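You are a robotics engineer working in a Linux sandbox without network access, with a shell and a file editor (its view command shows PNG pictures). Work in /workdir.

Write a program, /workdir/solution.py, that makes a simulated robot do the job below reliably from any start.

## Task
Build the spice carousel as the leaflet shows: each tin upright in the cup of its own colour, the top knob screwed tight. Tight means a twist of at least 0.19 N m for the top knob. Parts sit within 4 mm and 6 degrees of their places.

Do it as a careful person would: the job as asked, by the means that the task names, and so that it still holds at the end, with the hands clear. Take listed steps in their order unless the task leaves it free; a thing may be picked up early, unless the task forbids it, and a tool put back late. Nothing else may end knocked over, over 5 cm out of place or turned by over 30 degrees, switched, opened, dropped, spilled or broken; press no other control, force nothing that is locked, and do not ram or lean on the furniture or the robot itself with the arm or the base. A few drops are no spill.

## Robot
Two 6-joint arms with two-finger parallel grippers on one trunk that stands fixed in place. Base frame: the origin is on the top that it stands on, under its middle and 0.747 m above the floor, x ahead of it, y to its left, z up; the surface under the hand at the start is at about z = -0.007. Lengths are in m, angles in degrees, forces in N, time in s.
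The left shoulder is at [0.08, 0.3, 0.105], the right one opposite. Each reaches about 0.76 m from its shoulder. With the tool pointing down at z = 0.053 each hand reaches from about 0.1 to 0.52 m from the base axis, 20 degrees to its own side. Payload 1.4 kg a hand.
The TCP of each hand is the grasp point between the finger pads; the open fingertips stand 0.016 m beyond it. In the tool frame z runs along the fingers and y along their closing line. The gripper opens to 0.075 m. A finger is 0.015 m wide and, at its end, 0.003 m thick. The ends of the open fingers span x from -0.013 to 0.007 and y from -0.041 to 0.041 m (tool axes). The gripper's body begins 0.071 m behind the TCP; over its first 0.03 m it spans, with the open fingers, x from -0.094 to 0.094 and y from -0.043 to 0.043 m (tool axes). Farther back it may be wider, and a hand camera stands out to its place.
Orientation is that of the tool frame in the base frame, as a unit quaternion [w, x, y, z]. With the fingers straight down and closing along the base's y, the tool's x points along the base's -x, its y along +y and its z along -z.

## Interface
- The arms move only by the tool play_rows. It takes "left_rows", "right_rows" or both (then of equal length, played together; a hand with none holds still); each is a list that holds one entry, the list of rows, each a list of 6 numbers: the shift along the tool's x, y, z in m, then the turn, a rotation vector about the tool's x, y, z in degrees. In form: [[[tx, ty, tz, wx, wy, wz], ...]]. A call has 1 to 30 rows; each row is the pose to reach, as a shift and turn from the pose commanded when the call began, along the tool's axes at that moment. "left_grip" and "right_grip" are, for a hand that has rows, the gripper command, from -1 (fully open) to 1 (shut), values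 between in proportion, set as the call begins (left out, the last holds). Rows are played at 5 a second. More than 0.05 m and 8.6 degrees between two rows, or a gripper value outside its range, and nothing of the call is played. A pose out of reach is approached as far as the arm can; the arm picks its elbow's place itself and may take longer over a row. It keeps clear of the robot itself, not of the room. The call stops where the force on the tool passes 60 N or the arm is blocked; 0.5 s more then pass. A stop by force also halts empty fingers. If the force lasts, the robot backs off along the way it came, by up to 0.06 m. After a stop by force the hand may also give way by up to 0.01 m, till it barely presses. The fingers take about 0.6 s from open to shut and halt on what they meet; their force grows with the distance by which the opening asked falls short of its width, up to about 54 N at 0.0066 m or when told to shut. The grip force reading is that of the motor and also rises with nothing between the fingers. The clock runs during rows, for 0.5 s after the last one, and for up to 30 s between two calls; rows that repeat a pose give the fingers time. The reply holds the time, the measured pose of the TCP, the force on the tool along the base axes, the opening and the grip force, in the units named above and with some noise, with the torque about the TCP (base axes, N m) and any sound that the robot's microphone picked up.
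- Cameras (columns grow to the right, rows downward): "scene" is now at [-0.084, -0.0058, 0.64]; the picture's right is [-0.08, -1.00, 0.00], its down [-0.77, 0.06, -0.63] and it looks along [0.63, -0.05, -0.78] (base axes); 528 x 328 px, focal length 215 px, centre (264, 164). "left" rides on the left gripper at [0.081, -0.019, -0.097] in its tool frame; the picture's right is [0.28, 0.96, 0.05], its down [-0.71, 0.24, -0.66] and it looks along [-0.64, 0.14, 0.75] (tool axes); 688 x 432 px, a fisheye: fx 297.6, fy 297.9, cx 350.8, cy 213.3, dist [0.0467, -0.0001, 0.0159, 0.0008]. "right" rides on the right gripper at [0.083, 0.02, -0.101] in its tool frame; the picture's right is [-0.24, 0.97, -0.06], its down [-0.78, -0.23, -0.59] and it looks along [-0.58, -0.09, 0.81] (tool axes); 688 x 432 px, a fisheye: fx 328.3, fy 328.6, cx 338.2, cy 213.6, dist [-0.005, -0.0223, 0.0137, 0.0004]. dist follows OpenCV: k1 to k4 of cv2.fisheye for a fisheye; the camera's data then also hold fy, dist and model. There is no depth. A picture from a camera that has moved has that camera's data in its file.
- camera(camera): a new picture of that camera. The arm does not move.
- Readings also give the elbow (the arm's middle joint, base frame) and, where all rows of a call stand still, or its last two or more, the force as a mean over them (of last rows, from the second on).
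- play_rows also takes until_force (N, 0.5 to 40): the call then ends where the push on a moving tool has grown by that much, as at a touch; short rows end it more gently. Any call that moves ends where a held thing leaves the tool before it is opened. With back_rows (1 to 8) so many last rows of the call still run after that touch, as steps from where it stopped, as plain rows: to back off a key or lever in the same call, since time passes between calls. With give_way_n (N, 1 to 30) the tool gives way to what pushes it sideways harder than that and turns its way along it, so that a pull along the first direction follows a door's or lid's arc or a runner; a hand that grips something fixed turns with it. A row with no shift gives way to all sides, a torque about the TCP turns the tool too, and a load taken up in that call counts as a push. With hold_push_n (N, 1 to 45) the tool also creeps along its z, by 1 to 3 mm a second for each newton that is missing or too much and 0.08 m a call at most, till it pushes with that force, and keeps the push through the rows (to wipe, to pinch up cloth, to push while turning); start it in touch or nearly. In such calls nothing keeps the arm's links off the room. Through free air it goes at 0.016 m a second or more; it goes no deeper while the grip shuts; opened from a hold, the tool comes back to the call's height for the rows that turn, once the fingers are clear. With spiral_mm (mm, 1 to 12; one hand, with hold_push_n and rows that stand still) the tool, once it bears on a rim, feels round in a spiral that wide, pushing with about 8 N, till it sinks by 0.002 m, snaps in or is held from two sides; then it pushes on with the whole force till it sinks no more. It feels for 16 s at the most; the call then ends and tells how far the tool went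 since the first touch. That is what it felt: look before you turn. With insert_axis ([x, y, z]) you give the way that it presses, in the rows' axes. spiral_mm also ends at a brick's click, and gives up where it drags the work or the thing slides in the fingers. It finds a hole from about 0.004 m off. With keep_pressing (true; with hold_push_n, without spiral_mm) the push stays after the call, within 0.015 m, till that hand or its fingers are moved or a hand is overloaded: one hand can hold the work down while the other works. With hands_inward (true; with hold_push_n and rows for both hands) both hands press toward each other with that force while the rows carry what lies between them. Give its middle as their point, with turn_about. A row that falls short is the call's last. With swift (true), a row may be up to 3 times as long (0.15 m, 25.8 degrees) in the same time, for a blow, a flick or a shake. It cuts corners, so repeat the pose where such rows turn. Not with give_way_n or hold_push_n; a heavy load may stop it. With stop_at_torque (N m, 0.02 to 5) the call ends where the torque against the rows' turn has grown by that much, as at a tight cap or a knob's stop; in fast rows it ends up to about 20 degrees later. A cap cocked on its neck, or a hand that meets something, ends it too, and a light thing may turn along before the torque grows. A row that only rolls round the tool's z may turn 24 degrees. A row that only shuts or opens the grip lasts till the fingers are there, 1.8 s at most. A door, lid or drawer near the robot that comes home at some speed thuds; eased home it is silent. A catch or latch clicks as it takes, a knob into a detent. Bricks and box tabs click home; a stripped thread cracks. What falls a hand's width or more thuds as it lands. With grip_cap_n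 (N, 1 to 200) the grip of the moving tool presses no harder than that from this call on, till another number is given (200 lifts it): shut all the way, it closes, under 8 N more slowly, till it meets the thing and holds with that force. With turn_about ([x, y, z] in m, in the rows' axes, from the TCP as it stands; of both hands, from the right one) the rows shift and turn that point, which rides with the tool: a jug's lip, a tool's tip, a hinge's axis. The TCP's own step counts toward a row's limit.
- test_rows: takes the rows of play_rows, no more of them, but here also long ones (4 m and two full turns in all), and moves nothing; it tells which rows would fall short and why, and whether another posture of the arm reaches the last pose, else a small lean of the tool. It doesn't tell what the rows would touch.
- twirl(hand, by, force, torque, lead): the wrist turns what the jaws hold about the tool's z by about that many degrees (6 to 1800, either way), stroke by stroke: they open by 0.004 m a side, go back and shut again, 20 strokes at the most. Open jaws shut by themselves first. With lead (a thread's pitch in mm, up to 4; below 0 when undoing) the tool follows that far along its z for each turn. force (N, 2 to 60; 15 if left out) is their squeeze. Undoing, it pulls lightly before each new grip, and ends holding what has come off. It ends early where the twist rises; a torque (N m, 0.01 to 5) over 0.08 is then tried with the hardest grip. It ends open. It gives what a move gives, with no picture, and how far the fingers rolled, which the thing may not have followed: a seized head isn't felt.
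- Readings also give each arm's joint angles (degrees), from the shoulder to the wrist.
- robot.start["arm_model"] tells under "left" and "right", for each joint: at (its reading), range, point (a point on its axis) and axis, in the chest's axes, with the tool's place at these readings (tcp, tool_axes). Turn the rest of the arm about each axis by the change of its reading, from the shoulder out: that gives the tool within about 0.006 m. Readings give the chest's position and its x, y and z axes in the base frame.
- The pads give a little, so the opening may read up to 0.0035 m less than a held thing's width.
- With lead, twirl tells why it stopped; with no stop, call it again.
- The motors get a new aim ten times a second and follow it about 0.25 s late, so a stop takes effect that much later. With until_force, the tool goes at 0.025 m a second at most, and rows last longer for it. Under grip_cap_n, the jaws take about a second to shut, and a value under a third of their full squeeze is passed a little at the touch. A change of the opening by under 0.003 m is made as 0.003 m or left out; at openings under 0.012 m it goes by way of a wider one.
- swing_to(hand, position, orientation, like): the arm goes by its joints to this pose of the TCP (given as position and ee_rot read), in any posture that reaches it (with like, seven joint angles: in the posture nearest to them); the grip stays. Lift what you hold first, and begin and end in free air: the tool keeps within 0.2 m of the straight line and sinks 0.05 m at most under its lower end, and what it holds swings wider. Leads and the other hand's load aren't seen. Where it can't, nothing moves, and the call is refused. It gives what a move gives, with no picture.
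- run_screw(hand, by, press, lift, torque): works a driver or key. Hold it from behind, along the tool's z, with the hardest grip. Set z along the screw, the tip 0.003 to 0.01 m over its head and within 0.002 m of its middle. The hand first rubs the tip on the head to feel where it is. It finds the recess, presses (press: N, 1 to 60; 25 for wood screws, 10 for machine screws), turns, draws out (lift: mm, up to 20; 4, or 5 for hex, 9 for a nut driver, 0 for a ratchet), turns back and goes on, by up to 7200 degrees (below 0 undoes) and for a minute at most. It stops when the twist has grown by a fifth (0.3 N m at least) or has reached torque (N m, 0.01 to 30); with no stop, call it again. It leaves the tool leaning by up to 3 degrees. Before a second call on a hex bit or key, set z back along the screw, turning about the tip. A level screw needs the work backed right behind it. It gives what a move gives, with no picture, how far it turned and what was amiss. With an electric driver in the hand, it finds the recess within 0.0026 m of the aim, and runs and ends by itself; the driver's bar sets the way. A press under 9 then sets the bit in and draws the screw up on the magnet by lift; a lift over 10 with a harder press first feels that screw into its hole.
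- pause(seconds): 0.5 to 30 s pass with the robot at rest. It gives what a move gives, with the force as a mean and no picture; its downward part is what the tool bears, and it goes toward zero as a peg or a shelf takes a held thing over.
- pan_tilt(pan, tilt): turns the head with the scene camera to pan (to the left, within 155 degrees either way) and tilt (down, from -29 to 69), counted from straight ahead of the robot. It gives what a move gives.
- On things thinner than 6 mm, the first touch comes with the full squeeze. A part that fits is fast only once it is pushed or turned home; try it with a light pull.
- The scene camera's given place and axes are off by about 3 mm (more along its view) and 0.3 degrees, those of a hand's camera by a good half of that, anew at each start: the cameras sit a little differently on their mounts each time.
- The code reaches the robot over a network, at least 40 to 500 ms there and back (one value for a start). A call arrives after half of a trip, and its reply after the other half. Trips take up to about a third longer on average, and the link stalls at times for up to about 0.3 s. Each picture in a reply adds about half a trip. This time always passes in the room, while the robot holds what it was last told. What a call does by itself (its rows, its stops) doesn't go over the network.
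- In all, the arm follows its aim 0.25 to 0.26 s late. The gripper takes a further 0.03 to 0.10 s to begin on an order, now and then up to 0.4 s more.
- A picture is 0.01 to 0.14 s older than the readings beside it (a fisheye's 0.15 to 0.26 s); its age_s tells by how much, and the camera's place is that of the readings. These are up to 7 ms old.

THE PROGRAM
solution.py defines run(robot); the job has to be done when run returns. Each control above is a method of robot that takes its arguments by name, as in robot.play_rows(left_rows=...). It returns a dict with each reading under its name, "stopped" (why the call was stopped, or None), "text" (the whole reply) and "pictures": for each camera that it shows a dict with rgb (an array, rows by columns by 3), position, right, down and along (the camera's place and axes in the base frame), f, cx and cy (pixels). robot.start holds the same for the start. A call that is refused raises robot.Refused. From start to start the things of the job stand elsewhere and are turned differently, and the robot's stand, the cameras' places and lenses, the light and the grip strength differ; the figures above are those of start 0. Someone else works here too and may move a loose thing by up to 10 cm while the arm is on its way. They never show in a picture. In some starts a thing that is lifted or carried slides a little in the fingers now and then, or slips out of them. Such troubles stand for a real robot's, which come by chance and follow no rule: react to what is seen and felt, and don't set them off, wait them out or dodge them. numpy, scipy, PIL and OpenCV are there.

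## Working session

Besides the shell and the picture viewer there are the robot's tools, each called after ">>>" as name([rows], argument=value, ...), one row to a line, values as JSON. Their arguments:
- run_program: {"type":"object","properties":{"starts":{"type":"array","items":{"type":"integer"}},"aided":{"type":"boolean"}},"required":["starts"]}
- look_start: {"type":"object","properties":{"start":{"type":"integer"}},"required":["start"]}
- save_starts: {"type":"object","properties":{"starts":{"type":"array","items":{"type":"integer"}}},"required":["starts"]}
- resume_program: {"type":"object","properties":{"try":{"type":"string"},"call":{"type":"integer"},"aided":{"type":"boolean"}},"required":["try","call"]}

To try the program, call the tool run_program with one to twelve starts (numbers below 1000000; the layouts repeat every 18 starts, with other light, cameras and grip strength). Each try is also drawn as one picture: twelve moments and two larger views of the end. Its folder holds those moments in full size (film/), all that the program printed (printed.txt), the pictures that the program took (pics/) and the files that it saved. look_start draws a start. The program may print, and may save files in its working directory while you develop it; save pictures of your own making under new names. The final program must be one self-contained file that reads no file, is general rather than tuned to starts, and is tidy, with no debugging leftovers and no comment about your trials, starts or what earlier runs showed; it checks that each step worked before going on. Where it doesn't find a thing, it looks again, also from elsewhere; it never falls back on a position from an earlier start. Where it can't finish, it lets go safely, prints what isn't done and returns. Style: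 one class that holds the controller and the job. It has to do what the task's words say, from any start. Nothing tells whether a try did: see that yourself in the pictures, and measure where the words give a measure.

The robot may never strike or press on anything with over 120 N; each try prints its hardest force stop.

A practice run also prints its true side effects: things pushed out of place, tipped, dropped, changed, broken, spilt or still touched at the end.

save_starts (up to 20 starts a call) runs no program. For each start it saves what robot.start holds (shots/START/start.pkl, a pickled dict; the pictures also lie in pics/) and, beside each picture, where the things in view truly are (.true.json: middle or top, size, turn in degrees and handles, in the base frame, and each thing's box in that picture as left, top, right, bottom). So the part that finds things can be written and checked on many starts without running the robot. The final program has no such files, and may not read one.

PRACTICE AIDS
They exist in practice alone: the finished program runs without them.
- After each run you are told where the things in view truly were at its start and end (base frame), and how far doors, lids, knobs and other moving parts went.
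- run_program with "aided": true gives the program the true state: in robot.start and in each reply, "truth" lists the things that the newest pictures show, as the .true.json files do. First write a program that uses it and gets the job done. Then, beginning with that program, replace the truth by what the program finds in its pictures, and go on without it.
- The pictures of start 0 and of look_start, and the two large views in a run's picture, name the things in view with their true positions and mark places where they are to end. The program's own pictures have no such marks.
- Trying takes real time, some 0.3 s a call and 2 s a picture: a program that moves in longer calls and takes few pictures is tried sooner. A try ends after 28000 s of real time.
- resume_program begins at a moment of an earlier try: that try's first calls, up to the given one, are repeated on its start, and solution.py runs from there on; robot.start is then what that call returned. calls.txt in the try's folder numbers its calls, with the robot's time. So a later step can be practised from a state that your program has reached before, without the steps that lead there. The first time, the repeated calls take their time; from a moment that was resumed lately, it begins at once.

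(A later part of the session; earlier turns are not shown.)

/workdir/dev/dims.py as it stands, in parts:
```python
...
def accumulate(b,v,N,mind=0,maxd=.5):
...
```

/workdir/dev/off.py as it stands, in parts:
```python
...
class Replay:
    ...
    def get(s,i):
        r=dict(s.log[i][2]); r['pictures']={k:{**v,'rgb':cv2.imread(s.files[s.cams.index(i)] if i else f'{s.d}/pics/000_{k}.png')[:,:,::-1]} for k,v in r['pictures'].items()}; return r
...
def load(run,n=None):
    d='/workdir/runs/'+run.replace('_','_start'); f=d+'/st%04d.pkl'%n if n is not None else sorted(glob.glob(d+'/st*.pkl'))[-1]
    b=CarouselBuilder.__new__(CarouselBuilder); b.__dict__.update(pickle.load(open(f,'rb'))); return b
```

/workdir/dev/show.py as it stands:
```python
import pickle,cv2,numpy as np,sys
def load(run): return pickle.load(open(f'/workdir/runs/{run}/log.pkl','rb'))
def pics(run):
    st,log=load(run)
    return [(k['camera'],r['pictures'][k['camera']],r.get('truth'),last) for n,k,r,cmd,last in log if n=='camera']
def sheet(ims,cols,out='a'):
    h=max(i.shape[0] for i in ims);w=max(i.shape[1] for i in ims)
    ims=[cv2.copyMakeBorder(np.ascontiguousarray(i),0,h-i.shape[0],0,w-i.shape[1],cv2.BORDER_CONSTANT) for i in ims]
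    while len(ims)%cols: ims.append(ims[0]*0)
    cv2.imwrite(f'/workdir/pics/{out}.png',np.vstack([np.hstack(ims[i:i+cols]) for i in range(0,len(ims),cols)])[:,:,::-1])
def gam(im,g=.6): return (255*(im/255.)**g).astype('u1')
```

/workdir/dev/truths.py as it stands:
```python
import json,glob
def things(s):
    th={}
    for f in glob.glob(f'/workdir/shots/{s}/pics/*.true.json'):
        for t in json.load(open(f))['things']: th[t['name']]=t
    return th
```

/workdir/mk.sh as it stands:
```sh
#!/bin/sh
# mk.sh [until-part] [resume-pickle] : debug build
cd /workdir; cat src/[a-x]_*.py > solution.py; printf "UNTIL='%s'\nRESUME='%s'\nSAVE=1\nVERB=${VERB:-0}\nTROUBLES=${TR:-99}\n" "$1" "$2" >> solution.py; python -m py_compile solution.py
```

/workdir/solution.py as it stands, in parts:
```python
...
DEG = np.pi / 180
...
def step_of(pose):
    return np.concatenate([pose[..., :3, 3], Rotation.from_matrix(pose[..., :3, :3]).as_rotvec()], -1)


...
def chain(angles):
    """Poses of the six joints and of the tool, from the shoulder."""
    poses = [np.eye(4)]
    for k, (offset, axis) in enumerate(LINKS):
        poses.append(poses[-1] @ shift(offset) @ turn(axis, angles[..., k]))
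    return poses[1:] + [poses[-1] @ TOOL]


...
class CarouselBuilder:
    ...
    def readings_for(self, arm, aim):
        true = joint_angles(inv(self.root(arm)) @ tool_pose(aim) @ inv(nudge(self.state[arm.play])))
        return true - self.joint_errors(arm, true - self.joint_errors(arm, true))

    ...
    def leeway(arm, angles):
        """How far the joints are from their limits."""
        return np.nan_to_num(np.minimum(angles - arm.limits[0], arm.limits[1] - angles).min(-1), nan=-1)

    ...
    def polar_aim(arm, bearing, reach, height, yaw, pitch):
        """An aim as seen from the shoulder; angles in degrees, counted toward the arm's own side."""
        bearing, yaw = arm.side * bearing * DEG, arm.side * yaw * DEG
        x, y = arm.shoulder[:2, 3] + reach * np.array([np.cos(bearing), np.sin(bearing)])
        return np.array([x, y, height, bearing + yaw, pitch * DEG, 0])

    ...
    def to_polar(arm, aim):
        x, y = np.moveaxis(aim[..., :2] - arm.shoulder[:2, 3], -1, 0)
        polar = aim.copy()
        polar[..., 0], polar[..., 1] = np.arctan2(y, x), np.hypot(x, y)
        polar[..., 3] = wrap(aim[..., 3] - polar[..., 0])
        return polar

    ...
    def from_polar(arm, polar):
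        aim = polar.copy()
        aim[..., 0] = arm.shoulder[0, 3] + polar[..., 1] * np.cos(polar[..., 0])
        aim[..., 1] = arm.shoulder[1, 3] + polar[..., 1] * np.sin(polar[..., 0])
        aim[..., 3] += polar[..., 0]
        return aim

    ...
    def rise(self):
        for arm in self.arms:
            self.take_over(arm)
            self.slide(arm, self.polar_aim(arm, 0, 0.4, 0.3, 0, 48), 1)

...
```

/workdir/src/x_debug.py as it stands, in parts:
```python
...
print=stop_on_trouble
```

```bash
cd /workdir && cat src/g_hand.py
```

```text
    # ------------------------------------------------------------ taking and placing

    def width_of(self, part):
        return GRIPS[part.kind][1] * MM * self.size

    def seat_of(self, part):
        """What carries a part in the carousel, where its foot belongs, and how far over that it enters."""
        if part.kind == "tin":
            holder = next(self.parts[name] for name in CUPS if part.name in CUPS[name][0])
            place, depth = cup_places(holder.name)[part.name] * MM, CUP_HEIGHT * MM
        else:
            height = STACK[part.name] * MM
            holder, place, depth = self.base, (0, 0, height), SHAPES["base"].height - height
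        return SimpleNamespace(holder=holder, point=(self.scaled(holder) @ [*place, 1])[:3], depth=depth * self.size)

    def seat_aim(self, arm, part, grip):
        seat = self.seat_of(part)
        heights = np.linspace(max(seat.depth - 0.05, 0), max(seat.depth + 0.025, 0.04), 3)
        return self.best_aim(arm, part, grip, seat.point, heights)

    def plan_pick(self, part, arms, pitches, point=None, onward=False, solids=None):
        """The best hand and aim to take a part, or None. With onward, the grip must also suit its seat."""
        best, best_worth = None, 0
        point = self.place_of(part) if point is None else point
        for arm in arms:
            for rank, pitch in enumerate(pitches):
                grip = np.array([0, 0, GRIPS[part.kind][0] * MM, 0, pitch * DEG, 0])
                aim, ease = self.best_aim(arm, part, grip, point, (0, 0.03, self.HOVER), solids)
                if onward and ease > self.enough:
                    ease = min(ease, self.seat_aim(arm, part, grip)[1])
                worth = ease - 0.03 * rank - 0.05 * arm.parked + self.whim()
                if ease > self.enough and worth > best_worth:
                    best, best_worth = (arm, aim), worth
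        return best

    def spot(self, view, part, deviations, about=np.eye(4)):
        """Tells whether a picture shows a part where it should be, give or take these deviations."""
        return self.seen(view, part) or self.refit(view, part, deviations, about)

    def spot_seat(self, view, part):
        """Follows a part's seat if the base has slid or the turntable has spun. Tells whether it is still there."""
        holder = self.seat_of(part).holder
        missing = holder in view.missing
        if holder.name not in view.match or self.spot(view, holder, spread(5 * (holder is self.base), 0, 0, 12)):
            return True
        return self.refit(view, self.base, spread(10, 0, 0, 8)) or not missing

    def spot_seated(self, view, part):
        """Tells whether a picture shows a part anywhere on the post, or in or on its cup."""
        self.spot_seat(view, part)
        return self.spot(view, part, spread(5, 8, 7, 0) if part.kind == "tin" else spread(1, 8, 2, 8)) or (
            part.kind != "tin" and self.refit(view, part, spread(0, 60, 1, 8)))

    def leave_in_seat(self, part):
        """Notes that a part is no longer held, and has sunk into its seat or stuck on the way."""
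        seat, pose = self.seat_of(part), self.frame_of(part)
        aside, high = norm(pose[:2, 3] - seat.point[:2]) / MM, abs(pose[2, 3] - seat.point[2]) / MM
        self.attach(part, seat.holder, shift(seat.point) @ turn(2, np.arctan2(pose[1, 0], pose[0, 0])),
                    spread(2 if part.kind == "tin" else 0.5, 2 + high, 2, 4))
        self.doubt(self.base, spread(0.5 + 0.7 * aside, 0, 0, 0))
        self.doubt(seat.holder, spread(0, 0, 0, aside))

    def check_hold(self, arm):
        for part in self.load_of(arm):
            if arm.opening < self.width_of(part) - 0.011:
                if part is self.due() and norm(self.place_of(part)[:2] - self.seat_of(part).point[:2]) < 0.012:
                    self.leave_in_seat(part)
                else:
                    part.pose = part.holder = None
                self.set_jaws(arm, self.width_of(part) + 0.01)
                raise RuntimeError("the %s is not in the hand" % part.name)

    def grip_aim(self, part, aim):
        """The aim, turned like this one, that has a part between the pads."""
        return np.r_[self.place_of(part, GRIPS[part.kind][0] * MM / self.size), aim[3:]]

    def grasp(self, arm, part):
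        """Comes down the last bit on a part and takes hold of it."""
        self.creep(arm, self.grip_aim(part, arm.aim), (0.014, 0), 1.2 * MM)
        if norm(self.lag(arm)) > 6 * MM:
            raise RuntimeError("the hand can't get to the %s" % part.name)
        pose = self.frame_of(part)
        self.set_jaws(arm, 0, GRIPS[part.kind][2])
        self.attach(part, arm, pose, spread(1, 0, 0.5 + norm(pose[:2, 2]) / DEG, 1))
        self.doubt(part, 1.5 * self.SLIP, inv(part.pose) @ PAD)
        part.tries = 0
        self.check_hold(arm)

    def pick(self, arm, part, aim):
        self.set_jaws(arm, self.width_of(part) + self.SLACK)
        self.travel(arm, raised(aim, self.HOVER))
        for far in (True, False):
            view = self.look(arm)
            plain = part.name in view.match if far else part in view.missing
            if plain and not self.spot(view, part, spread(8, 0, 0, 4)):
                part.pose = part.holder = None
                raise RuntimeError("the %s is not where it was" % part.name)
            if far:
                self.creep(arm, self.grip_aim(part, aim), [0.035], 5 * MM)
        self.grasp(arm, part)
        if not self.on_post(part):
            self.slide(arm, raised(arm.aim, self.HOVER), 0.4)

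    def watch(self, arm, part):
        """Measures how a part now lies in the hand, and all else in sight."""
        self.check_hold(arm)
        self.doubt(part, self.SLIP, inv(part.pose) @ PAD)
        view = self.look(arm)
        if not self.spot(view, part, 5 * self.SLIP, inv(part.pose) @ PAD):
            raise RuntimeError("the %s can't be seen in the hand" % part.name)
        return view

    def aim_for(self, arm, part, point):
        """The aim, at the present yaw, that sets the held part upright on a point."""
        return holding(aim_of(inv(part.pose)), point, arm.aim[3])

    def height_over_seat(self, part):
        return self.place_of(part)[2] - self.seat_of(part).point[2]

    def enter(self, arm, part):
        """Starts the held part into its cup or onto the post. Where it stops short, tries round about."""
        offsets = np.vstack([np.zeros(3), ring(6)[[0, 3, 1, 4, 2, 5]], 2 * ring(10)[[0, 5, 1, 6, 9, 4, 2, 7, 8, 3]]])
        for attempt, offset in enumerate(offsets * (1.4 if part.name == "knob" else 2) * MM):
            if not self.spot_seat(self.watch(arm, part), part):
                raise RuntimeError("the seat of the %s is not where it was" % part.name)
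            seat = self.seat_of(part)
            mouth = seat.point + [0, 0, seat.depth] + turn(2, arm.aim[3])[:3, :3] @ offset
            self.creep(arm, self.aim_for(arm, part, mouth), (0.016, 0.009, 0.004)[min(attempt, 1):], 0.6 * MM)
            self.slide(arm, raised(arm.aim, -0.013), 0.12)
            if self.height_over_seat(part) < seat.depth - (2.5 if part.name == "knob" else 4.5) * MM:
                return
            self.slide(arm, raised(arm.aim, 0.026), 0.3)
        raise RuntimeError("the %s does not go in" % part.name)

    def wiggle(self, arm, part, sink, sway):
        """Twists the held part to and fro about its axis, while it sinks and sways from side to side."""
        phase = np.linspace(0, 2 * np.pi, 49)
        axis = self.place_of(part)
        points = axis + np.outer(np.sin(phase), sway) - np.outer(np.minimum(phase / 4, 1), [0, 0, sink])
        aims = holding(arm.aim - np.r_[axis, 0, 0, 0], points, arm.aim[3] + 18 * DEG * np.sin(2 * phase))
        gaps, leeway = self.room(arm, aims, arm.opening, self.obstacles(part))
        self.follow(arm, aims[gaps >= min(gaps[-1] - 0.002, 0.003)])

    def lower(self, arm, part, height):
        """Lowers the held part to this height over its seat. Where it catches or sits tight, twists and pushes."""
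        stalls = gain = 0
        for _ in range(60):
            before = self.height_over_seat(part)
            left = before + self.FLEX * arm.push - height
            pressing_home = arm.push and not height and gain > MM
            if stalls > 7 or left < (-4 if pressing_home else 2.5) * MM:
                break
            side = np.array(self.reply[arm.name + "_ft_force"][:2])
            arm.aim = arm.aim + np.r_[side / (norm(side) + 0.1) * np.clip(norm(side) - 3, 0, 1.5) * MM, 0, 0, 0, 0]
            if arm.push:
                sink = np.clip(min(gain, left), 0, 0.012) + 3 * MM - self.lag(arm)[2]
                self.wiggle(arm, part, sink, ring(8)[3 * stalls % 8] * np.clip(stalls - 1, 0, 2) * 3.5 * MM)
            else:
                self.slide(arm, raised(arm.aim, -min(left + 2 * MM, 0.009, 0.012 - self.lag(arm)[2])), 0.25)
            gain = before - self.height_over_seat(part)
            stalls = stalls + 1 if gain < 1.5 * MM else 0
            if gain < min(0.008 if arm.push else 0.005, left - 2.5 * MM):
                arm.push = min(arm.push + 3, 6 if part.kind == "tin" else 21)
            elif gain > 0.015:
                arm.push = max(arm.push - 3, 0)
        if arm.push:
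            arm.push, rebound = 0, self.FLEX * arm.push
            self.slide(arm, raised(arm.aim, self.lag(arm)[2] + rebound - 2 * MM))
        return stalls <= 7

    def lean_back(self, arm, part):
        """Leans the hand round a part on the post so that it can pass the post's top. Gives how low it can go."""
        heights = np.r_[np.arange(self.height_over_seat(part), 0.005, -0.004), 0]
        aims = np.vstack([arm.aim] + [np.r_[arm.aim[:3], arm.aim[3] + yaw * DEG, pitch * DEG, arm.aim[5]]
                                      for yaw in range(-90, 91, 10) for pitch in (50, 53, 55, 56, 58)])
        gaps, leeway = self.room(arm, raised(aims, heights[:, None] - heights[0]).reshape(-1, 6),
                                 self.width_of(part) + self.SLACK, self.obstacles(part))
        gaps = np.minimum.accumulate(np.minimum(gaps, 0.06 * leeway).reshape(len(heights), -1))
        free = (gaps > 0.003).sum(0)
        best = np.argmax(free + 200 * np.clip(gaps[-1], 0.003, 0.007) - 3 * norm(aims - arm.aim, axis=1))
        if best:
            pose, before = self.frame_of(part), self.tool(arm) @ PAD
            self.set_jaws(arm, 0, 12)
            self.slide(arm, aims[best] + [0, 0, 0, 0, 2 * DEG, 0], 0.5)
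            self.slide(arm, aims[best], 0.5)
            self.set_jaws(arm, 0, GRIPS[part.kind][2])
            pose = shift([0, 0, (self.tool(arm) @ PAD - before)[2, 3]]) @ pose @ turn(2, aims[best, 3] - aims[0, 3])
            self.attach(part, arm, pose, spread(1, 1, 1, 2))
        return heights[min(free[best], len(heights) - 1)]

    def let_go(self, arm, part):
        """Opens the hand, draws back a little and looks."""
        self.set_jaws(arm, self.width_of(part) + 0.01)
        self.slide(arm, raised(arm.aim, 0.032), 0.3)
        return self.look(arm)

    def on_post(self, part):
        """Whether a part is so far down the post, or the knob on its thread, that it may not come off freely."""
        seat = self.seat_of(part)
        offset = self.place_of(part) - seat.point - [0, 0, seat.depth]
        return part.name in STACK and norm(offset[:2]) < 0.012 and offset[2] < (-2.5 if part.name == "knob" else -16) * MM

    def sits_right(self, part):
        pose = self.frame_of(part)
        return norm(pose[:3, 3] - self.seat_of(part).point) < 3.3 * MM and norm(pose[:2, 2]) < 5 * DEG

    def bring_home(self, arm, part):
        """Takes the held part down into its seat, lets go and sees whether it sits right."""
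        if part.name == "knob":
            return self.screw(arm, part)
        seat = self.seat_of(part)
        height = max(seat.depth - 0.05, 0)
        if not self.lower(arm, part, height) and not self.on_post(part):
            self.wiggle(arm, part, -0.018, np.zeros(3))
            self.slide(arm, raised(arm.aim, 0.025), 0.3)
            raise RuntimeError("the %s catches on its way down" % part.name)
        upper = arm.aim
        for again in range(3):
            if again:
                self.grasp(arm, part)
            self.lower(arm, part, self.lean_back(arm, part) if height and not again else 0)
            self.leave_in_seat(part)
            seen = self.spot_seated(self.let_go(arm, part), part)
            part.done = seen and self.sits_right(part)
            if part.done or not seen or part.kind == "tin":
                break
        if arm.aim[2] < upper[2]:
            self.slide(arm, raised(arm.aim, upper[2] - arm.aim[2]), 0.6)
        self.slide(arm, raised(upper, max(seat.point[2] + seat.depth + 0.032, arm.aim[2] + 0.008) - upper[2]), 0.6)

    def insert(self, arm, part, aim):
        self.travel(arm, raised(aim, self.seat_of(part).depth + 0.025))
        self.enter(arm, part)
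        self.bring_home(arm, part)

    def set_down(self, arm, part):
        """Sets the held part on a free spot, if possible one from which it can go straight to its seat."""
        grip, tried, choice = aim_of(inv(part.pose)), [], None
        for spot in self.free_spots(part):
            if len(tried) < 80 and norm(spot - arm.shoulder[:3, 3]) < 0.62 and all(
                    norm(spot - other) > 0.035 for other in tried):
                tried.append(spot)
                aim, ease = self.best_aim(arm, part, grip, spot, (0, 0.03, self.HOVER))
                if ease > self.enough:
                    choice = choice or (spot, aim)
                    if self.plan_pick(part, self.arms_for(part), GRIPS[part.kind][3], spot, onward=self.due() is part):
                        choice = spot, aim
                        break
        if choice is None:
            raise RuntimeError("there is no place to set the %s down" % part.name)
        spot, aim = choice
        self.travel(arm, raised(aim, self.HOVER))
        self.watch(arm, part)
        self.creep(arm, self.aim_for(arm, part, spot), (0.03, 0.006), 3 * MM)
        self.slide(arm, raised(arm.aim, -0.009), 0.15)
        self.attach(part, None, shift(spot) @ turn(2, np.arctan2(*self.frame_of(part)[1::-1, 0])), spread(2, 0, 0, 3))
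        if not self.spot(self.let_go(arm, part), part, spread(6, 0, 0, 8)):
            part.pose = None
        self.slide(arm, raised(arm.aim, 0.04))

    # ------------------------------------------------------------ the knob

    def strokes(self, arm, pitch):
        """The least and the greatest yaw between which a hand can turn the knob."""
        knob = self.parts["knob"]
        point = self.seat_of(knob).point
        yaws = np.arctan2(*(point - arm.shoulder[:3, 3])[1::-1]) + np.arange(-65, 66, 5) * DEG
        aims = holding(np.array([0, 0, GRIPS["knob"][0] * MM, 0, pitch, 0]), point, yaws)
        runs, _ = ndimage.label(self.ease(arm, aims, (0, 0.018), self.width_of(knob) + self.SLACK,
                                          self.obstacles(knob)) > self.enough)
        if not runs.any():
            return 0, 0
        return yaws[runs == np.bincount(runs)[1:].argmax() + 1][[0, -1]]

    def twist(self, arm):
        return self.reply[arm.name + "_torque"][2]

    def tighten(self, arm, last, idle):
        """Turns on by small steps until the knob is tight, runs free or the stroke ends. Gives the twist."""
        self.set_jaws(arm, 0, 45)
        twists = [0.0]
        while wrap(arm.aim[3] - last) > 0 and min(twists[-2:]) < self.TIGHT and twists[-1] < 1.35 * self.TIGHT:
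            self.slide(arm, arm.aim - [0, 0, 0, (0.6 if twists[-1] > 0.25 else 1.4) * DEG, 0, 0])
            twists.append(self.twist(arm) - idle)
            if len(twists) > 14 and np.mean(twists[-5:]) < 0.09:
                return 0
        return max(min(twists[-2:]), twists[-1] / 1.35)

    def screw(self, arm, knob):
        """Screws the held knob down stroke by stroke, and tightens it."""
        pitch = np.clip(arm.aim[4], 32 * DEG, 46 * DEG)
        last, first = self.strokes(arm, pitch)
        twist = 0
        for _ in range(60):
            idle = self.twist(arm)
            end = np.r_[arm.aim[:2], arm.aim[2] - 0.002, last, arm.aim[4:]]
            if twist > 0.09 or not self.slide(arm, end, 1, stop_at_torque=0.12):
                twist = self.tighten(arm, last, idle) if wrap(arm.aim[3] - last) > 5 * DEG else 0.1
            self.set_jaws(arm, self.width_of(knob) + 0.011)
            if knob.holder is arm:
                self.attach(knob, self.base, shift(self.seat_of(knob).point + [0, 0, self.height_over_seat(knob)]),
                            spread(0.4, 2, 0.5, 0))
            if twist < self.TIGHT:
                self.slide(arm, np.r_[self.place_of(knob, GRIPS["knob"][0] * MM), first, pitch, 0], 1)
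            self.doubt(knob, spread(0, 0.7, 0, 0))
            self.doubt(self.base, spread(0.3, 0, 0, 0.5))
            view = self.look(arm)
            if view.match.get(knob.name, 0) < self.MATCH / 2 and not self.refit(view, knob, spread(3, 4, 5, 0)):
                raise RuntimeError("the knob can't be seen on the post")
            if twist >= self.TIGHT:
                self.tight = True
                return self.slide(arm, raised(np.r_[arm.aim[:3], (first + last) / 2, 46 * DEG, 0], 0.035))
            self.creep(arm, np.r_[self.place_of(knob, GRIPS["knob"][0] * MM), first, pitch, 0], [0], 1.2 * MM)
            self.set_jaws(arm, 0, 18)
        raise RuntimeError("the knob does not get tight")
```

```bash
cd /workdir && cat dev/off.py dev/mock.py dev/ed.py; ls dev shots | head -80; python - <<'E'
import json,glob,numpy as np
for s in range(18):
    T={}
    for f in glob.glob(f'shots/{s}/pics/*.true.json'):
        d=json.load(open(f))
        for t in (d if isinstance(d,list) else d.get('things',[])): T[t['name']]=t
    b=T.get('carousel base')
    if b:
        c=np.array(b.get('centre') or b.get('middle'))
        print(s,c,[round(float(np.hypot(c[0]-.06,c[1]-y)),3) for y in(.3,-.3)])
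    else: print(s,None)
E
```

```text
import sys,pickle,cv2,glob,time,numpy as np
sys.path.insert(0,'/workdir/dev')
from show import sheet,gam
np.set_printoptions(suppress=True,linewidth=200,precision=3)
SRC=''.join(open(f).read() for f in sorted(glob.glob('/workdir/src/[a-w]_*.py')))
import os;open('/tmp/sol%d'%os.getpid(),'w').write(SRC);os.rename('/tmp/sol%d'%os.getpid(),'/tmp/sol.py');sys.path.insert(0,'/tmp');sys.dont_write_bytecode=True
import sol as S
from sol import *
class Replay:
    Refused=KeyError
    def __init__(s,run):
        s.d='/workdir/runs/'+run; s.log=pickle.load(open(s.d+'/log.pkl','rb')); s.i=0
        s.cams=[i for i,l in enumerate(s.log) if l[0]=='camera']; s.files=sorted(glob.glob(s.d+'/pics/*.png'),key=lambda f:int(f.split('/')[-1].split('_')[0]))[-len(s.cams):]; s.start=s.get(0) if os.path.exists(s.d+'/pics/000_left.png') else None
    def get(s,i):
        r=dict(s.log[i][2]); r['pictures']={k:{**v,'rgb':cv2.imread(s.files[s.cams.index(i)] if i else f'{s.d}/pics/000_{k}.png')[:,:,::-1]} for k,v in r['pictures'].items()}; return r
    def camera(s,camera): return s.get(s.i)
    def view(s,b,i):
        s.i=i; j=i
        while 'left_position' not in s.log[j][2]: j-=1
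        b.read(s.log[j][2]); c=s.log[i][1]['camera']
        return b.picture({'scene':b.head,'left':b.left,'right':b.right}[c])
    def truth(s,upto=10**9):
        T={}
        for l in s.log[::-1]+s.log[:upto+1]:
            for t in l[2].get('truth') or []: T[short(t['name'])]=t
        T.pop('leaflet',0); return T
def short(n): return {'carousel base':'base','spacer column':'spacer','brass collar':'collar','top knob':'knob'}.get(n,n.replace(' tin',''))
def draw(b,v,k=2,balls=False,g=.7):
    im=cv2.resize(gam(v.rgb,g),None,fx=k,fy=k,interpolation=cv2.INTER_CUBIC)
    for p in b.known():
        P=b.edges_of(v,p)[0]; m=v.match.get(p.name)
        for u in pixels(v,P): cv2.circle(im,tuple((((u+.5)*k-.5)*16).astype(int).tolist()),16,(255,255,0) if m is None else (0,255,255) if m>b.MATCH else (255,0,0),-1,cv2.LINE_AA,4)
    if balls:
        for B in v.balls:
            d=norm(B[:3]-v.pose[:3,3])
            if d>B[3]*1.5: cv2.circle(im,tuple((pixels(v,B[:3])*k).clip(-9999,9999).astype(int).tolist()),int(k*B[3]/d*v.picture['f']),(255,0,255))
    return im
def load(run,n=None):
    d='/workdir/runs/'+run.replace('_','_start'); f=d+'/st%04d.pkl'%n if n is not None else sorted(glob.glob(d+'/st*.pkl'))[-1]
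    b=CarouselBuilder.__new__(CarouselBuilder); b.__dict__.update(pickle.load(open(f,'rb'))); return b
from off import *
from truths import things
import io,contextlib,traceback
class Fake:
    Refused=KeyError
    def __init__(s,n):
        s.start=pickle.load(open(f'/workdir/shots/{n}/start.pkl','rb')); s.r=dict(s.start,stopped=None,text=''); s.t=0; s.n=0; s.turned=0
    def swing_to(s,**k): return s.r
    def pan_tilt(s,**k): return s.r
    def play_rows(s,**k):
        h='left' if 'left_rows' in k else 'right'; rows=np.array(k[h+'_rows'][0]); assert len(rows)<=30,len(rows); rows[:,3:]*=DEG
        P=nudge(np.vstack([np.zeros(6),rows])); d=step_of(inv(P[:-1])@P[1:])
        assert norm(d[:,:3],axis=1).max()<.05 and norm(d[:,3:],axis=1).max()<8.6*DEG,(norm(d[:,:3],axis=1).max(),norm(d[:,3:],axis=1).max()/DEG)
        T=shift(s.r[h+'_position']); T[:3,:3]=Rotation.from_quat(np.roll(s.r[h+'_ee_rot'],-1)).as_matrix(); T=T@P[-1]
        s.r[h+'_position']=T[:3,3]; s.r[h+'_ee_rot']=np.roll(Rotation.from_matrix(T[:3,:3]).as_quat(),1); s.t+=.2*len(rows)+.8; s.n+=1
        if h+'_grip' in k: s.r[h+'_gripper_width']=(1-k[h+'_grip'])*.0375 if k[h+'_grip']<1 else s.w
        s.r['stopped']=None
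        if 'stop_at_torque' in k:
            s.turned+=1
            if s.turned>19: s.r['stopped']='torque'
        s.r[h+'_torque']=[0,0,.5 if s.turned>19 and h+'_grip' not in k else 0]
        return s.r
class M(CarouselBuilder):
    def glance(s,*a): return True
    def look(s,a):
        a.aligned=True; p=s.parts['knob']
        if p.holder is s.base: p.pose[2,3]=max(p.pose[2,3]-.0007,.1925*s.size)
        return SimpleNamespace(match=dict.fromkeys(s.parts,1),missing=[])
    def find(s,*a): pass
    def step(s):
        try: super().step()
        except RuntimeError: print('@',s.due().name,[f.name for f in traceback.extract_tb(sys.exc_info()[2])][2:],[(s.to_polar(a,a.aim)/[DEG,MM,MM,DEG,DEG,DEG]).round().tolist() for a in s.arms if not a.parked],s.goal); raise
    def route(s,a,aim): s.goal=(s.to_polar(a,aim)/[DEG,MM,MM,DEG,DEG,DEG]).round(); return super().route(a,aim)
    def slide(s,a,aim,*x,**k): s.goal=(s.to_polar(a,aim)/[DEG,MM,MM,DEG,DEG,DEG]).round(); return super().slide(a,aim,*x,**k)
    def pick(s,a,p,aim): s.robot.w=s.width_of(p); s.o.append('%s%s%.0f'%(p.name[:3],a.name[0].upper(),aim[4]/DEG)); super().pick(a,p,aim)
    def set_down(s,a,p): s.o[-1]+='*'; super().set_down(a,p)
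    def lean_back(s,a,p): r=super().lean_back(a,p); s.o[-1]+='>%.0f:%.0f'%(a.aim[4]/DEG,r*1000); return r
def make(n,seed,move):
    rg=np.random.default_rng(seed*100+n); R=Fake(n); b=M(R); b.o=[]; T={short(k):v for k,v in things(n).items()}
    b.state[0]=T['large turntable']['size'][0]/.208
    xs,ys=b.MAP; c=T['base']['centre']
    f=max(t['centre'][0]+t['size'][0]/2 for k,t in T.items() if -.0<t['centre'][1]<.4 and k!='leaflet')+.025
    b.front=np.where((ys>0)&(ys<.42),max(f,.54),.72); b.table=(xs[:,None]<b.front)&(ys>-.45)&(ys<.8)&(xs[:,None]>-.08); b.votes=b.table*2.-1
    def free(p,at):
        O=b.obstacles(p); return (norm(O[:,:2]-at[:2],axis=1)-O[:,2]).min()>SHAPES[p.kind].radius+(.03 if p.name=='knob' else .01) and b.on_table(at[None],int(SHAPES[p.kind].radius*100)+2)[0]
    for k,p in b.parts.items():
        if k in T: p.pose=shift([*T[k]['centre'][:2],0])@turn(2,rg.uniform(0,7))
    p=[p for p in b.parts.values() if p.pose is None][0]
    while p.pose is None:
        at=np.array([rg.uniform(.0,.56),rg.uniform(-.35,.3),0])
        if free(p,at): p.pose=shift(at)
    for i in range(50*move):
        at=b.place_of(b.base)+ring(36)[rg.integers(36)]*rg.uniform(.04,.1)
        if free(b.base,at): b.base.pose=shift(at); break
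    return b
if __name__=='__main__':
  seed,move=int(sys.argv[1]),int(sys.argv[2])
  for n in map(int,sys.argv[3:]) if sys.argv[3:] else range(18):
    b=make(n,seed,move); t=time.time(); f=io.StringIO()
    with contextlib.redirect_stdout(f):
        try: b.build()
        except Exception: print(traceback.format_exc()[-120:])
    o=[x for x in b.o if len(sys.argv)>3 or '*' in x or ':' in x and not x.endswith(':0') or x[3]=='R' and x[:3] in 'bal lar spa sma col kno']
    print(n,(b.place_of(b.base)[:2]*100).round(),'%.0fs'%(time.time()-t),'sim %.0f'%b.robot.t,b.robot.n,*o,list(dict.fromkeys(f.getvalue().replace('Trying again: ','').replace('The carousel is built.','').strip().split('\n'))),flush=True)
import re,glob
def sub(a,b):
    fs=[f for f in glob.glob('/workdir/src/*.py') if a in open(f).read()]
    assert len(fs)==1,(a[:80],fs); s=open(fs[0]).read(); assert s.count(a)==1,(a[:80],s.count(a)); open(fs[0],'w').write(s.replace(a,b))
def fn(name,b):
    """replace whole def"""
    pat=re.compile(r'^( *)def %s\(.*?\n(?=\n*(?:\Z|\1\S|\S))'%name,re.S|re.M)
    fs=[f for f in glob.glob('/workdir/src/[a-w]*.py') if pat.search(open(f).read())]; assert len(fs)==1,(name,fs)
    s=open(fs[0]).read(); open(fs[0],'w').write(pat.sub(lambda m:b.lstrip('\n'),s,1))
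dev:
C.npy
base0.py
base1.py
col.py
col2.py
cols.pkl
dims.py
ed.py
exp.py
exp1.py
k2.py
k3.py
k4.py
k5.py
k6.py
k7.py
kin0.py
kn.py
lg.py
mock.py
off.py
pose0.py
pose1.py
pose2.py
poses.pkl
reach.py
rep.py
show.py
stiff.py
t1.py
t2.py
t3.py
t4.py
t5.py
t6.py
t7.py
t8.py
tr.py
truths.py
v.py
vis0.py
w.py
x_collect_old.py

shots:
0
1
10
11
12
13
14
15
16
17
18
19
2
20
21
22
23
24
25
26
27
28
29
3
30
31
32
33
34
35
4
5
6
7
0 [0.385 0.194 0.095] [0.342, 0.591]
1 [0.284 0.168 0.097] [0.26, 0.519]
2 [0.326 0.165 0.096] [0.298, 0.536]
3 [0.227 0.171 0.093] [0.211, 0.5]
4 [0.305 0.115 0.096] [0.307, 0.482]
5 [0.177 0.093 0.095] [0.238, 0.41]
6 [0.288 0.184 0.099] [0.256, 0.535]
7 [0.234 0.164 0.108] [0.221, 0.496]
8 [0.324 0.216 0.104] [0.277, 0.58]
9 [0.263 0.21  0.107] [0.222, 0.549]
10 [0.17  0.018 0.096] [0.303, 0.336]
11 [0.272 0.117 0.092] [0.28, 0.468]
12 [0.291 0.127 0.101] [0.289, 0.485]
13 [0.336 0.189 0.089] [0.297, 0.562]
14 [0.276 0.157 0.102] [0.259, 0.505]
15 [0.241 0.351 0.092] [0.188, 0.676]
16 [0.312 0.181 0.088] [0.279, 0.543]
17 [0.171 0.121 0.097] [0.211, 0.435]
```

```bash
cd /workdir && cat dev/lg.py dev/v.py; python dev/lg.py 032_57 | sed -E 's/ s\.[0-9]+#[0-9]+//g; s/pick //; s/ d[0-9]+( d[0-9]+){3,}( d[0-9]+)/ ..\2/g' | cut -c1-1500
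```

```text
# lg.py run [from] [to] : compact log
import sys,re
for run in sys.argv[1].split('+'):
  a=int(sys.argv[2]) if len(sys.argv)>2 else 0; b=int(sys.argv[3]) if len(sys.argv)>3 else 1e9; n=0; o='=== '+run
  for l in open('/workdir/runs/%s/out.txt'%run.replace('_','_start')):
    l=re.sub(r'\s+',' ',l).strip(); m=re.match(r'((?:-?[\d.]+ )*?)(\d+) (\d+) ([A-Za-z].*)',l)
    pre=''
    if m: pre,n,l=m[1],int(m[2]),m[4]
    if not a<=n<=b: continue
    w=l.split(' ')
    if len(pre)>12: o+=' T['+pre+']'
    if w[0] in('STEP','held','base'): continue
    if w[0]=='wiggle': o+='~'+''.join(w[1:])
    elif w[0]=='h': o+=' d'+w[3][1:-1].split('.')[0]
    elif w[0]=='creep': o+=' c'+w[1]+(l[l.index('TRUE')+4:].replace('.0','') if 'TRUE' in l else '')
    elif w[0]=='spot': o+=' s'+re.search(r'(-?\d\.\d\d) (#\d+)',l)[0].replace(' ','').replace('0.','.')+(' '+l[l.index('off'):] if 'off' in l and 'knob' not in l else '')
    elif w[0]=='inspect': o+=' insp'+w[1][0].upper()
    elif w[0]=='together': o+=' tg(%s %s %s)'%(w[1][0],w[2],w[-2][0])
    elif w[0]=='pick': o+='\n%d %s'%(n,l)
    elif w[0]=='insert': o+=' | %d ins%s'%(n,l[l.index('('):])
    else: o+=' <%d %s>'%(n,l.replace('Trying again: ','')[:150])
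  print(o)
# v.py run n1 n2 ... : sheet of the n-th camera pictures (optional crop x0,y0,x1,y1,scale)
import sys,glob,cv2
from show import *
a=sys.argv[2:]; crop=[float(x) for x in a.pop().split(',')] if ',' in a[-1] else None
ims=[]
for run in sys.argv[1].split('+'):
  F=sorted([f for f in glob.glob('/workdir/runs/%s/pics/*.png'%run.replace('_','_start')) if '/000_' not in f],key=lambda f:int(f.split('/')[-1].split('_')[0]))
  for n in a:
    im=gam(cv2.imread(F[int(n)-(int(n)>0)])[:,:,::-1],.7)
    if crop: im=cv2.resize(im[int(crop[1]):int(crop[3]),int(crop[0]):int(crop[2])],None,fx=crop[4],fy=crop[4],interpolation=cv2.INTER_CUBIC if crop[4]>1 else cv2.INTER_AREA)
    ims.append(im)
sheet(ims,max(1,min(len(ims),1400//ims[0].shape[1])))
=== 032_57 inspR tg(r paprika T) inspR inspR inspL tg(l paprika T) inspL inspL inspL inspL
51 left ball race (355 4 13)(-100 38 0) | 63 ins(225 168 28)(-40 38 -0) c4(0 1)t0 d9 d13~3 d16~6 d21~9 d25~12 d30~15 d37~18 <78 a pose was out of reach> d38 d39~3 d40~6 d43~9 d47~12 <84 a pose was out of reach> d48 <90 lean (225 171 152)(-72 53 1) (0.0)> d49 d49~3 d49~6 d51~9 d56~12 <94 a pose was out of reach> d53 <100 lean (225 172 147)(-80 53 2) (0.0)> d53 d53~3 d55~6 d57~9 <103 a pose was out of reach> d58 <109 lean (226 171 142)(-81 53 3) (0.0)> d58 d58~3 d60~6 d63~9 <112 a pose was out of reach> d63 <118 lean (226 171 138)(-81 53 3) (0.0)> d62 d63~3 d63~6 <120 a pose was out of reach> d64 <126 lean (225 171 137)(-79 53 4) (0.0)> d63 d64~3 d64~6 d67~9 d69~12 d72~15 d75~18 <132 a pose was out of reach> d73 <138 lean (224 172 123)(-88 53 4) (0.0)> d73 d73~3 d74~6 d76~9 d78~12 d80~15 d84~18 d89~21 <145 a pose was out of reach> d87 <151 lean (225 174 110)(-88 53 4) (0.0)> d86 d86~3 d87~6 d89~9 d92~12 d96~15 <156 a pose was out of reach> d96 <162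 lean (226 174 104)(-86 53 4) (0.0)> d95 d95~3 d97~6 d99~9 d103~12 <166 a pose was out of reach> <166 END real 473 sim 430 cpu 15>
```

```bash
cd /workdir && cat > dev/ref.py <<'E'
from off import *
import re
for run in sorted(glob.glob('/workdir/runs/0[23]*')):
    if not os.path.exists(run+'/log.pkl'): continue
    L=pickle.load(open(run+'/log.pkl','rb')); n=0
    for i,(nm,k,r) in enumerate(L):
        if 'approached as far' in r.get('text',''):
            h='left' if 'left_rows' in k else 'right'; n+=1
            if n<5: print(run[-11:],i,h,r[h+'_joint angles'],len(k[h+'_rows'][0]),[l for l in r['text'].split('\n') if 'approached' in l][0][:260])
E
python dev/ref.py; grep -rl test_rows runs/*/calls.txt | head; python - <<'E'
import pickle
s=pickle.load(open('/workdir/shots/0/start.pkl','rb'))
print(s['arm_model']['left'])
E
```

```text
024_start54 57 left [80.1, -47.2, 0.0, 146.3, 55.6, 103.9, 25.6] 6 left hand out of reach, approached as far as the arm can: row 3 (row 3: the arm would meet the robot's body; short by 0.011 m and 0.0 degrees)
024_start54 64 left [80.3, -46.8, 0.0, 147.3, 54.2, 103.9, 25.8] 6 left hand out of reach, approached as far as the arm can: row 3 (row 3: the arm would meet the robot's body; short by 0.007 m and 0.0 degrees)
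024_start54 71 left [80.6, -47.3, 0.0, 146.9, 55.2, 104.2, 26.0] 6 left hand out of reach, approached as far as the arm can: row 3 (row 3: the arm would meet the robot's body; short by 0.009 m and 0.0 degrees)
024_start54 78 left [80.3, -46.8, 0.0, 147.0, 54.6, 104.1, 25.8] 6 left hand out of reach, approached as far as the arm can: row 3 (row 3: the arm would meet the robot's body; short by 0.008 m and 0.0 degrees)
029_start54 14 left [80.3, -46.9, 0.0, 146.3, 55.5, 104.3, 25.8] 6 left hand out of reach, approached as far as the arm can: row 3 (row 3: the arm would meet the robot's body; short by 0.011 m and 0.0 degrees)
029_start54 21 left [80.8, -47.3, 0.0, 147.3, 54.5, 104.4, 26.1] 6 left hand out of reach, approached as far as the arm can: row 3 (row 3: the arm would meet the robot's body; short by 0.009 m and 0.0 degrees)
029_start54 28 left [80.7, -47.2, 0.0, 147.3, 54.7, 104.0, 26.1] 6 left hand out of reach, approached as far as the arm can: row 3 (row 3: the arm would meet the robot's body; short by 0.007 m and 0.0 degrees)
029_start54 35 left [79.9, -47.2, 0.0, 147.1, 54.6, 103.9, 25.5] 6 left hand out of reach, approached as far as the arm can: row 3 (row 3: the arm would meet the robot's body; short by 0.009 m and 0.0 degrees)
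030_start54 292 left [-54.1, -15.2, 0.0, 152.5, 8.0, 74.2, -20.8] 4 left hand out of reach, approached as far as the arm can: row 1 (row 1: the arm would meet the robot's body; short by 0.005 m and 1.0 degrees)
032_start57 79 left [33.6, -41.1, 0.0, 127.5, 55.1, 82.7, -5.4] 25 left hand out of reach, approached as far as the arm can: row 18 (row 18: the arm would meet the robot's body; short by 0.002 m and 5.0 degrees)
032_start57 85 left [34.2, -42.1, 0.0, 129.6, 53.1, 83.9, -4.0] 25 left hand out of reach, approached as far as the arm can: row 18 (row 18: the arm would meet the robot's body; short by 0.003 m and 9.0 degrees)
032_start57 95 left [7.2, -42.9, 0.0, 135.3, 55.1, 42.8, -48.4] 20 left hand out of reach, approached as far as the arm can: row 3 (row 3: the arm would meet the robot's body; short by 0.005 m and 4.0 degrees)
032_start57 104 left [7.6, -44.0, 0.0, 137.0, 53.3, 43.1, -48.2] 26 left hand out of reach, approached as far as the arm can: row 15 (row 15: the arm would meet the robot's body; short by 0.004 m and 5.0 degrees)
032_start59 150 left [53.0, -50.4, 0.0, 158.4, 20.6, 80.8, -8.3] 25 left hand out of reach, approached as far as the arm can: row 11 (row 11: the arm would meet the robot's body; short by 0.001 m and 5.0 degrees)
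032_start59 153 left [53.4, -50.2, 0.0, 158.4, 20.6, 81.2, -7.8] 5 left hand out of reach, approached as far as the arm can: row 2 (row 2: the arm would meet the robot's body; short by 0.001 m and 4.0 degrees)
032_start59 156 left [53.3, -50.2, 0.0, 158.4, 20.6, 81.1, -7.8] 5 left hand out of reach, approached as far as the arm can: row 2 (row 2: the arm would meet the robot's body; short by 0.001 m and 5.0 degrees)
032_start59 159 left [53.3, -50.2, 0.0, 158.4, 20.6, 81.1, -7.8] 5 left hand out of reach, approached as far as the arm can: row 2 (row 2: the arm would meet the robot's body; short by 0.0 m and 5.0 degrees)
032_start61 197 left [64.3, -51.6, 0.0, 158.5, 25.8, 127.9, 35.0] 19 left hand out of reach, approached as far as the arm can: row 7 (row 7: the arm would meet the robot's body; short by 0.003 m and 5.0 degrees)
032_start64 197 left [63.3, -26.4, 0.0, 157.6, -3.6, 83.9, -3.2] 24 left hand out of reach, approached as far as the arm can: row 2 (row 2: the arm would meet the robot's body; short by 0.009 m and 2.0 degrees)
runs/003_start0/calls.txt
runs/030_start54/calls.txt
{'at': [0.4, 25.03, 0.0, 76.01, 80.76, 89.77, 0.46], 'range': [[-148.0, 173.0], [-88.0, 118.0], [0.0, 0.0], [2.0, 175.0], [-88.0, 88.0], [2.0, 178.0], [-118.0, 118.0]], 'point': [[0.06, 0.3, -0.0409], [0.08, 0.2998, 0.0], [0.08, 0.2998, 0.0], [0.1917, 0.299, 0.2392], [0.4437, 0.2973, 0.2512], [0.4808, 0.297, 0.176], [0.4402, 0.2972, 0.1419]], 'axis': [[0.0, 0.0, -1.0], [0.007, 1.0, 0.0], [0.0, 0.0, 0.0], [0.007, 1.0, 0.0], [0.007, 1.0, 0.0], [0.9995, -0.007, -0.0314], [0.0314, 0.0038, 0.9995]], 'slides': [False, False, False, False, False, False, False], 'tcp': [0.3921, 0.2966, 0.0124], 'tool_axes': [[-0.9995, -0.0009, 0.0314], [-0.001, 1.0, -0.0038], [-0.0314, -0.0038, -0.9995]]}
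```

```bash
cd /workdir && python - <<'E'
import pickle
L=pickle.load(open('runs/030_start54/log.pkl','rb'))
n=0
for i,(nm,k,r) in enumerate(L):
    if nm=='test_rows':
        n+=1
        if n<4: print(i,{a:b for a,b in r.items() if a!='truth'})
print(n)
L=pickle.load(open('runs/032_start57/log.pkl','rb'))
print(L[79][2]['text'][:1500])
E
sed -n 1,40p dev/k7.py; ls runs/030_start54 | head -20; tail -30 runs/030_start54/solution.py 2>/dev/null
```

```text
4 {'stopped': None, 'text': 'every row is in reach', 'every row is in reach': '', 'pictures': {}}
5 {'stopped': None, 'text': 'every row is in reach', 'every row is in reach': '', 'pictures': {}}
6 {'stopped': None, 'text': 'every row is in reach', 'every row is in reach': '', 'pictures': {}}
260
time: 188.3
left_position: [0.2187, 0.1745, 0.1643]
left_ee_rot: [0.304, 0.334, 0.881, -0.138]
left_ft_force: [-3.0, 1.5, 19.3]
left_torque: [-0.04, -0.1, 0.07]
left_gripper_width: 0.0445
left_gripper_force: 53.3
left_joint angles: [33.6, -41.1, 0.0, 127.5, 55.1, 82.7, -5.4]
left_elbow: [-0.0681, 0.385, 0.304]
left hand out of reach, approached as far as the arm can: row 18 (row 18: the arm would meet the robot's body; short by 0.002 m and 5.0 degrees)
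right_position: [-0.239, -0.6678, 0.2588]
right_ee_rot: [0.184, 0.815, 0.407, -0.368]
right_ft_force: [0.6, 0.9, -0.1]
right_torque: [-0.03, 0.02, 0.0]
right_gripper_width: 0.075
right_gripper_force: 0.0
right_joint angles: [-129.7, 14.8, 0.0, 67.9, 48.7, 88.0, -1.8]
right_elbow: [0.0041, -0.367, 0.3598]
left joints allow a turn about the tool's z of: [120.0, -120.0]
chest position: [-0.0001, -0.0001, 0.105]
chest axes: [[1.0, 0.0, 0.0002], [0.0, 1.0, 0.0001], [-0.0002, -0.0001, 1.0]]
head pan, tilt: [6.0, 56.0]
from off import *
for run,name in (('032_61','collar'),('032_56','ball race')):
    b=load(run); p=b.parts[name]; print(run,b.place_of(p),b.place_of(b.base),[len(a.barred) for a in b.arms],b.front[85:135:4])
    for arm in b.arms:
        G=grid(np.arange(-180,180,5),np.arange(-60,60,5),(0,-10,10,-20,20))
        A=np.c_[np.tile(b.place_of(p,.013),(len(G),1)),G*DEG]
        r=[b.room(arm,raised(A,h),b.width_of(p)+.014,b.obstacles(p)) for h in (0,.03,.07)]
        g=np.array([x[0] for x in r]);l=np.array([x[1] for x in r]); w=np.minimum(g.min(0)/.016,l.min(0)/(12*DEG)+(l.min(0)>0)*0)
        for bank in (0,10,20):
          for i in np.argsort(-w+9*(abs(G[:,2])!=bank))[:2]: print(' ',arm.name,G[i],(g[:,i]*1000).round(),(l[:,i]/DEG).round())
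K.pkl
T.pkl
calls.txt
film
film.png
log.pkl
out.txt
pics
printed.txt
solution.py
        aim=s.polar_aim(arm,b,r,.012,rng.uniform(-110,110),rng.uniform(-40,55))
        P=s.to_polar(arm,np.array([arm.aim,raised(aim,.13),aim]))
        path=s.from_polar(arm,np.vstack([np.linspace(P[0],P[1],17)[1:],np.linspace(P[1],P[2],14)[1:]]))
        q=s.readings_for(arm,path)
        if s.leeway(arm,q).min()<DEG: continue
        g=s.room(arm,path,arm.opening,s.obstacles()[:7])[0].min()
        if not -.02<g<.04: continue
        rows=step_of(inv(chain(arm.sent)[6])@chain(q)[6]); rows[:,3:]/=DEG
        try: r=s.robot.test_rows(left_rows=[rows.tolist()])
        except s.robot.Refused as e: print(e); n+=1; continue
        T.append((path,q,r['text'])); n+=1
    pickle.dump(T,open('T.pkl','wb'))
    arm=s.right; spots=s.free_spots(s.parts['collar'])
    n=0
    while n<6:
        arm=s.arms[n//3]
        p=spots[rng.integers(len(spots))]; b=np.arctan2(*(p-arm.shoulder[:3,3])[1::-1])
        aim=np.r_[p[:2],.006,b+rng.uniform(-60,60)*DEG,rng.uniform(30,55)*DEG,0]
        if s.ease(arm,aim[None],(0,.07),.03,s.obstacles())[0]<.8: continue
        s.set_jaws(arm,.02); s.travel(arm,raised(aim,.07)); s.creep(arm,aim,(.03,.012,.005),.002); s.slide(arm,aim,.2); t0=arm.trim.copy()
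        q=s.readings_for(arm,aim); J=((chain(q+1e-4*np.eye(6))[6]@PAD)[:,2,3]-(chain(q)[6]@PAD)[2,3])/1e-4
        for F in (0,6,12,18,24,12,0):
            arm.trim=t0-F*J/K
            try: s.slide(arm,aim,.4)
            except RuntimeError as e: print(e); break
            out.append((n,F,arm.sent,arm.angles,s.reply[arm.name+'_ft_force'],s.reply[arm.name+'_torque']))
            print(n,fa(aim),F,fa(aim_of(s.tool(arm))),s.reply[arm.name+'_ft_force'],s.reply[arm.name+'_torque'])
        s.slide(arm,raised(aim,.07)); n+=1
    pickle.dump(out,open('K.pkl','wb'))
CarouselBuilder.build=build
```

```bash
cd /workdir && sh mk.sh "" && cat >> solution.py <<'E'
def build(s):
    s.rise(); rng=np.random.default_rng(1); T=[]
    for arm in s.arms:
      n=0
      while n<(600 if arm is s.left else 100):
        b=rng.uniform(-95,70); h=rng.uniform(.01,.28); yaw=rng.uniform(-80,80); pitch=rng.uniform(-10,62)
        a0=s.polar_aim(arm,b,.36,h,yaw,pitch); a1=s.polar_aim(arm,b,.09,h,yaw,pitch)
        P=s.to_polar(arm,np.array([arm.aim,a0,a1]))
        path=s.from_polar(arm,np.vstack([np.linspace(P[0],P[1],5)[1:],np.linspace(P[1],P[2],27)[1:]]))
        q=s.readings_for(arm,path); ok=np.minimum.accumulate(s.leeway(arm,q))>DEG
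        if ok.sum()<12: continue
        q=q[ok]; path=path[ok]
        rows=step_of(inv(chain(arm.sent)[6])@chain(q)[6]); rows[:,3:]/=DEG
        try: r=s.robot.test_rows(**{arm.name+'_rows':[rows.tolist()]})
        except s.robot.Refused as e: print(e); n+=1; continue
        T.append((arm.side,path,q,r['text'])); n+=1
    pickle.dump(T,open('T.pkl','wb'))
CarouselBuilder.build=build
E
```

```text
(no output)
```

>>> run_program(starts=[0], aided=true)

```text
start 0: the program ran to its end; ended at 190 s after 704 calls; force stops 0; side effects: none; picture: runs/033_start0/film.png
truly, at the start (base frame, m): carousel base middle [0.385, 0.194, 0.095], turned -108.0 degrees; ball race middle [0.099, 0.143, -0.001], turned -8.0 degrees; paprika tin middle [0.22, -0.112, 0.021], turned 116.0 degrees; turmeric tin middle [0.138, 0.063, 0.021], turned 134.0 degrees; oregano tin middle [0.288, -0.291, 0.021], turned -60.0 degrees; cinnamon tin middle [0.465, 0.016, 0.021], turned 67.0 degrees; poppy tin middle [0.38, -0.016, 0.021], turned 176.0 degrees; garlic tin middle [0.333, -0.195, 0.021], turned 26.0 degrees; large turntable middle [0.411, 0.57, 0.011], turned 119.0 degrees; cumin tin middle [0.48, 0.106, 0.021], turned 108.0 degrees; sumac tin middle [0.459, -0.138, 0.021], turned -69.0 degrees; pepper tin middle [0.227, 0.146, 0.021], turned 146.0 degrees; ginger tin middle [0.325, 0.079, 0.021], turned 144.0 degrees; small turntable middle [0.478, 0.339, 0.021], turned -92.0 degrees; spacer column middle [0.295, -0.071, 0.021], turned 151.0 degrees; brass collar middle [0.346, -0.096, -0.001], turned 178.0 degrees
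truly, at the end (base frame, m): carousel base middle [0.385, 0.194, 0.095], turned -108.0 degrees; ball race middle [0.099, 0.143, -0.001], turned -8.0 degrees; paprika tin middle [0.22, -0.112, 0.021], turned 116.0 degrees; turmeric tin middle [0.138, 0.063, 0.021], turned 134.0 degrees; oregano tin middle [0.288, -0.291, 0.021], turned -60.0 degrees; cinnamon tin middle [0.465, 0.016, 0.021], turned 67.0 degrees; poppy tin middle [0.38, -0.016, 0.021], turned 176.0 degrees; garlic tin middle [0.333, -0.195, 0.021], turned 26.0 degrees; large turntable middle [0.411, 0.57, 0.011], turned 119.0 degrees; cumin tin middle [0.48, 0.106, 0.021], turned 108.0 degrees; sumac tin middle [0.459, -0.138, 0.021], turned -69.0 degrees; pepper tin middle [0.227, 0.146, 0.021], turned 146.0 degrees; ginger tin middle [0.325, 0.079, 0.021], turned 144.0 degrees; small turntable middle [0.478, 0.339, 0.021], turned -92.0 degrees; spacer column middle [0.295, -0.071, 0.021], turned 151.0 degrees; brass collar middle [0.346, -0.096, -0.001], turned 178.0 degrees
```

```bash
cd /workdir && head -5 runs/033_start0/out.txt; cat > dev/k8.py <<'E'
from off import *
import re,collections
T=pickle.load(open('/workdir/runs/033_start0/T.pkl','rb'))
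C=collections.Counter(); rows=[]
for side,path,q,t in T:
    m=re.search(r'row (\d+): ([^;]*);',t)
    C[m[2] if m else t[:40]]+=1
print(C)
for side,path,q,t in T[:6]: print(len(q),t[:400])
E
python dev/k8.py
```

```text
END real 158 sim 7 cpu 2
Counter({"the arm would meet the robot's body": 369, 'every row is in reach': 331})
30 left hand would fall short: row 30 (row 30: the arm would meet the robot's body; short by 0.005 m and 0.0 degrees; no clear posture reaches the last pose from here)
30 left hand would fall short: row 27, 28, 29, 30 (row 27: the arm would meet the robot's body; short by 0.012 m and 0.0 degrees; no clear posture reaches the last pose from here)
22 every row is in reach
30 left hand would fall short: row 30 (row 30: the arm would meet the robot's body; short by 0.009 m and 0.0 degrees; no clear posture reaches the last pose from here)
22 left hand would fall short: row 19, 20, 21, 22 (row 19: the arm would meet the robot's body; short by 0.013 m and 0.0 degrees; no clear posture reaches the last pose from here; it does with the tool turned by [13.0, 7.0, 26.0] degrees about the base axes)
25 every row is in reach
```

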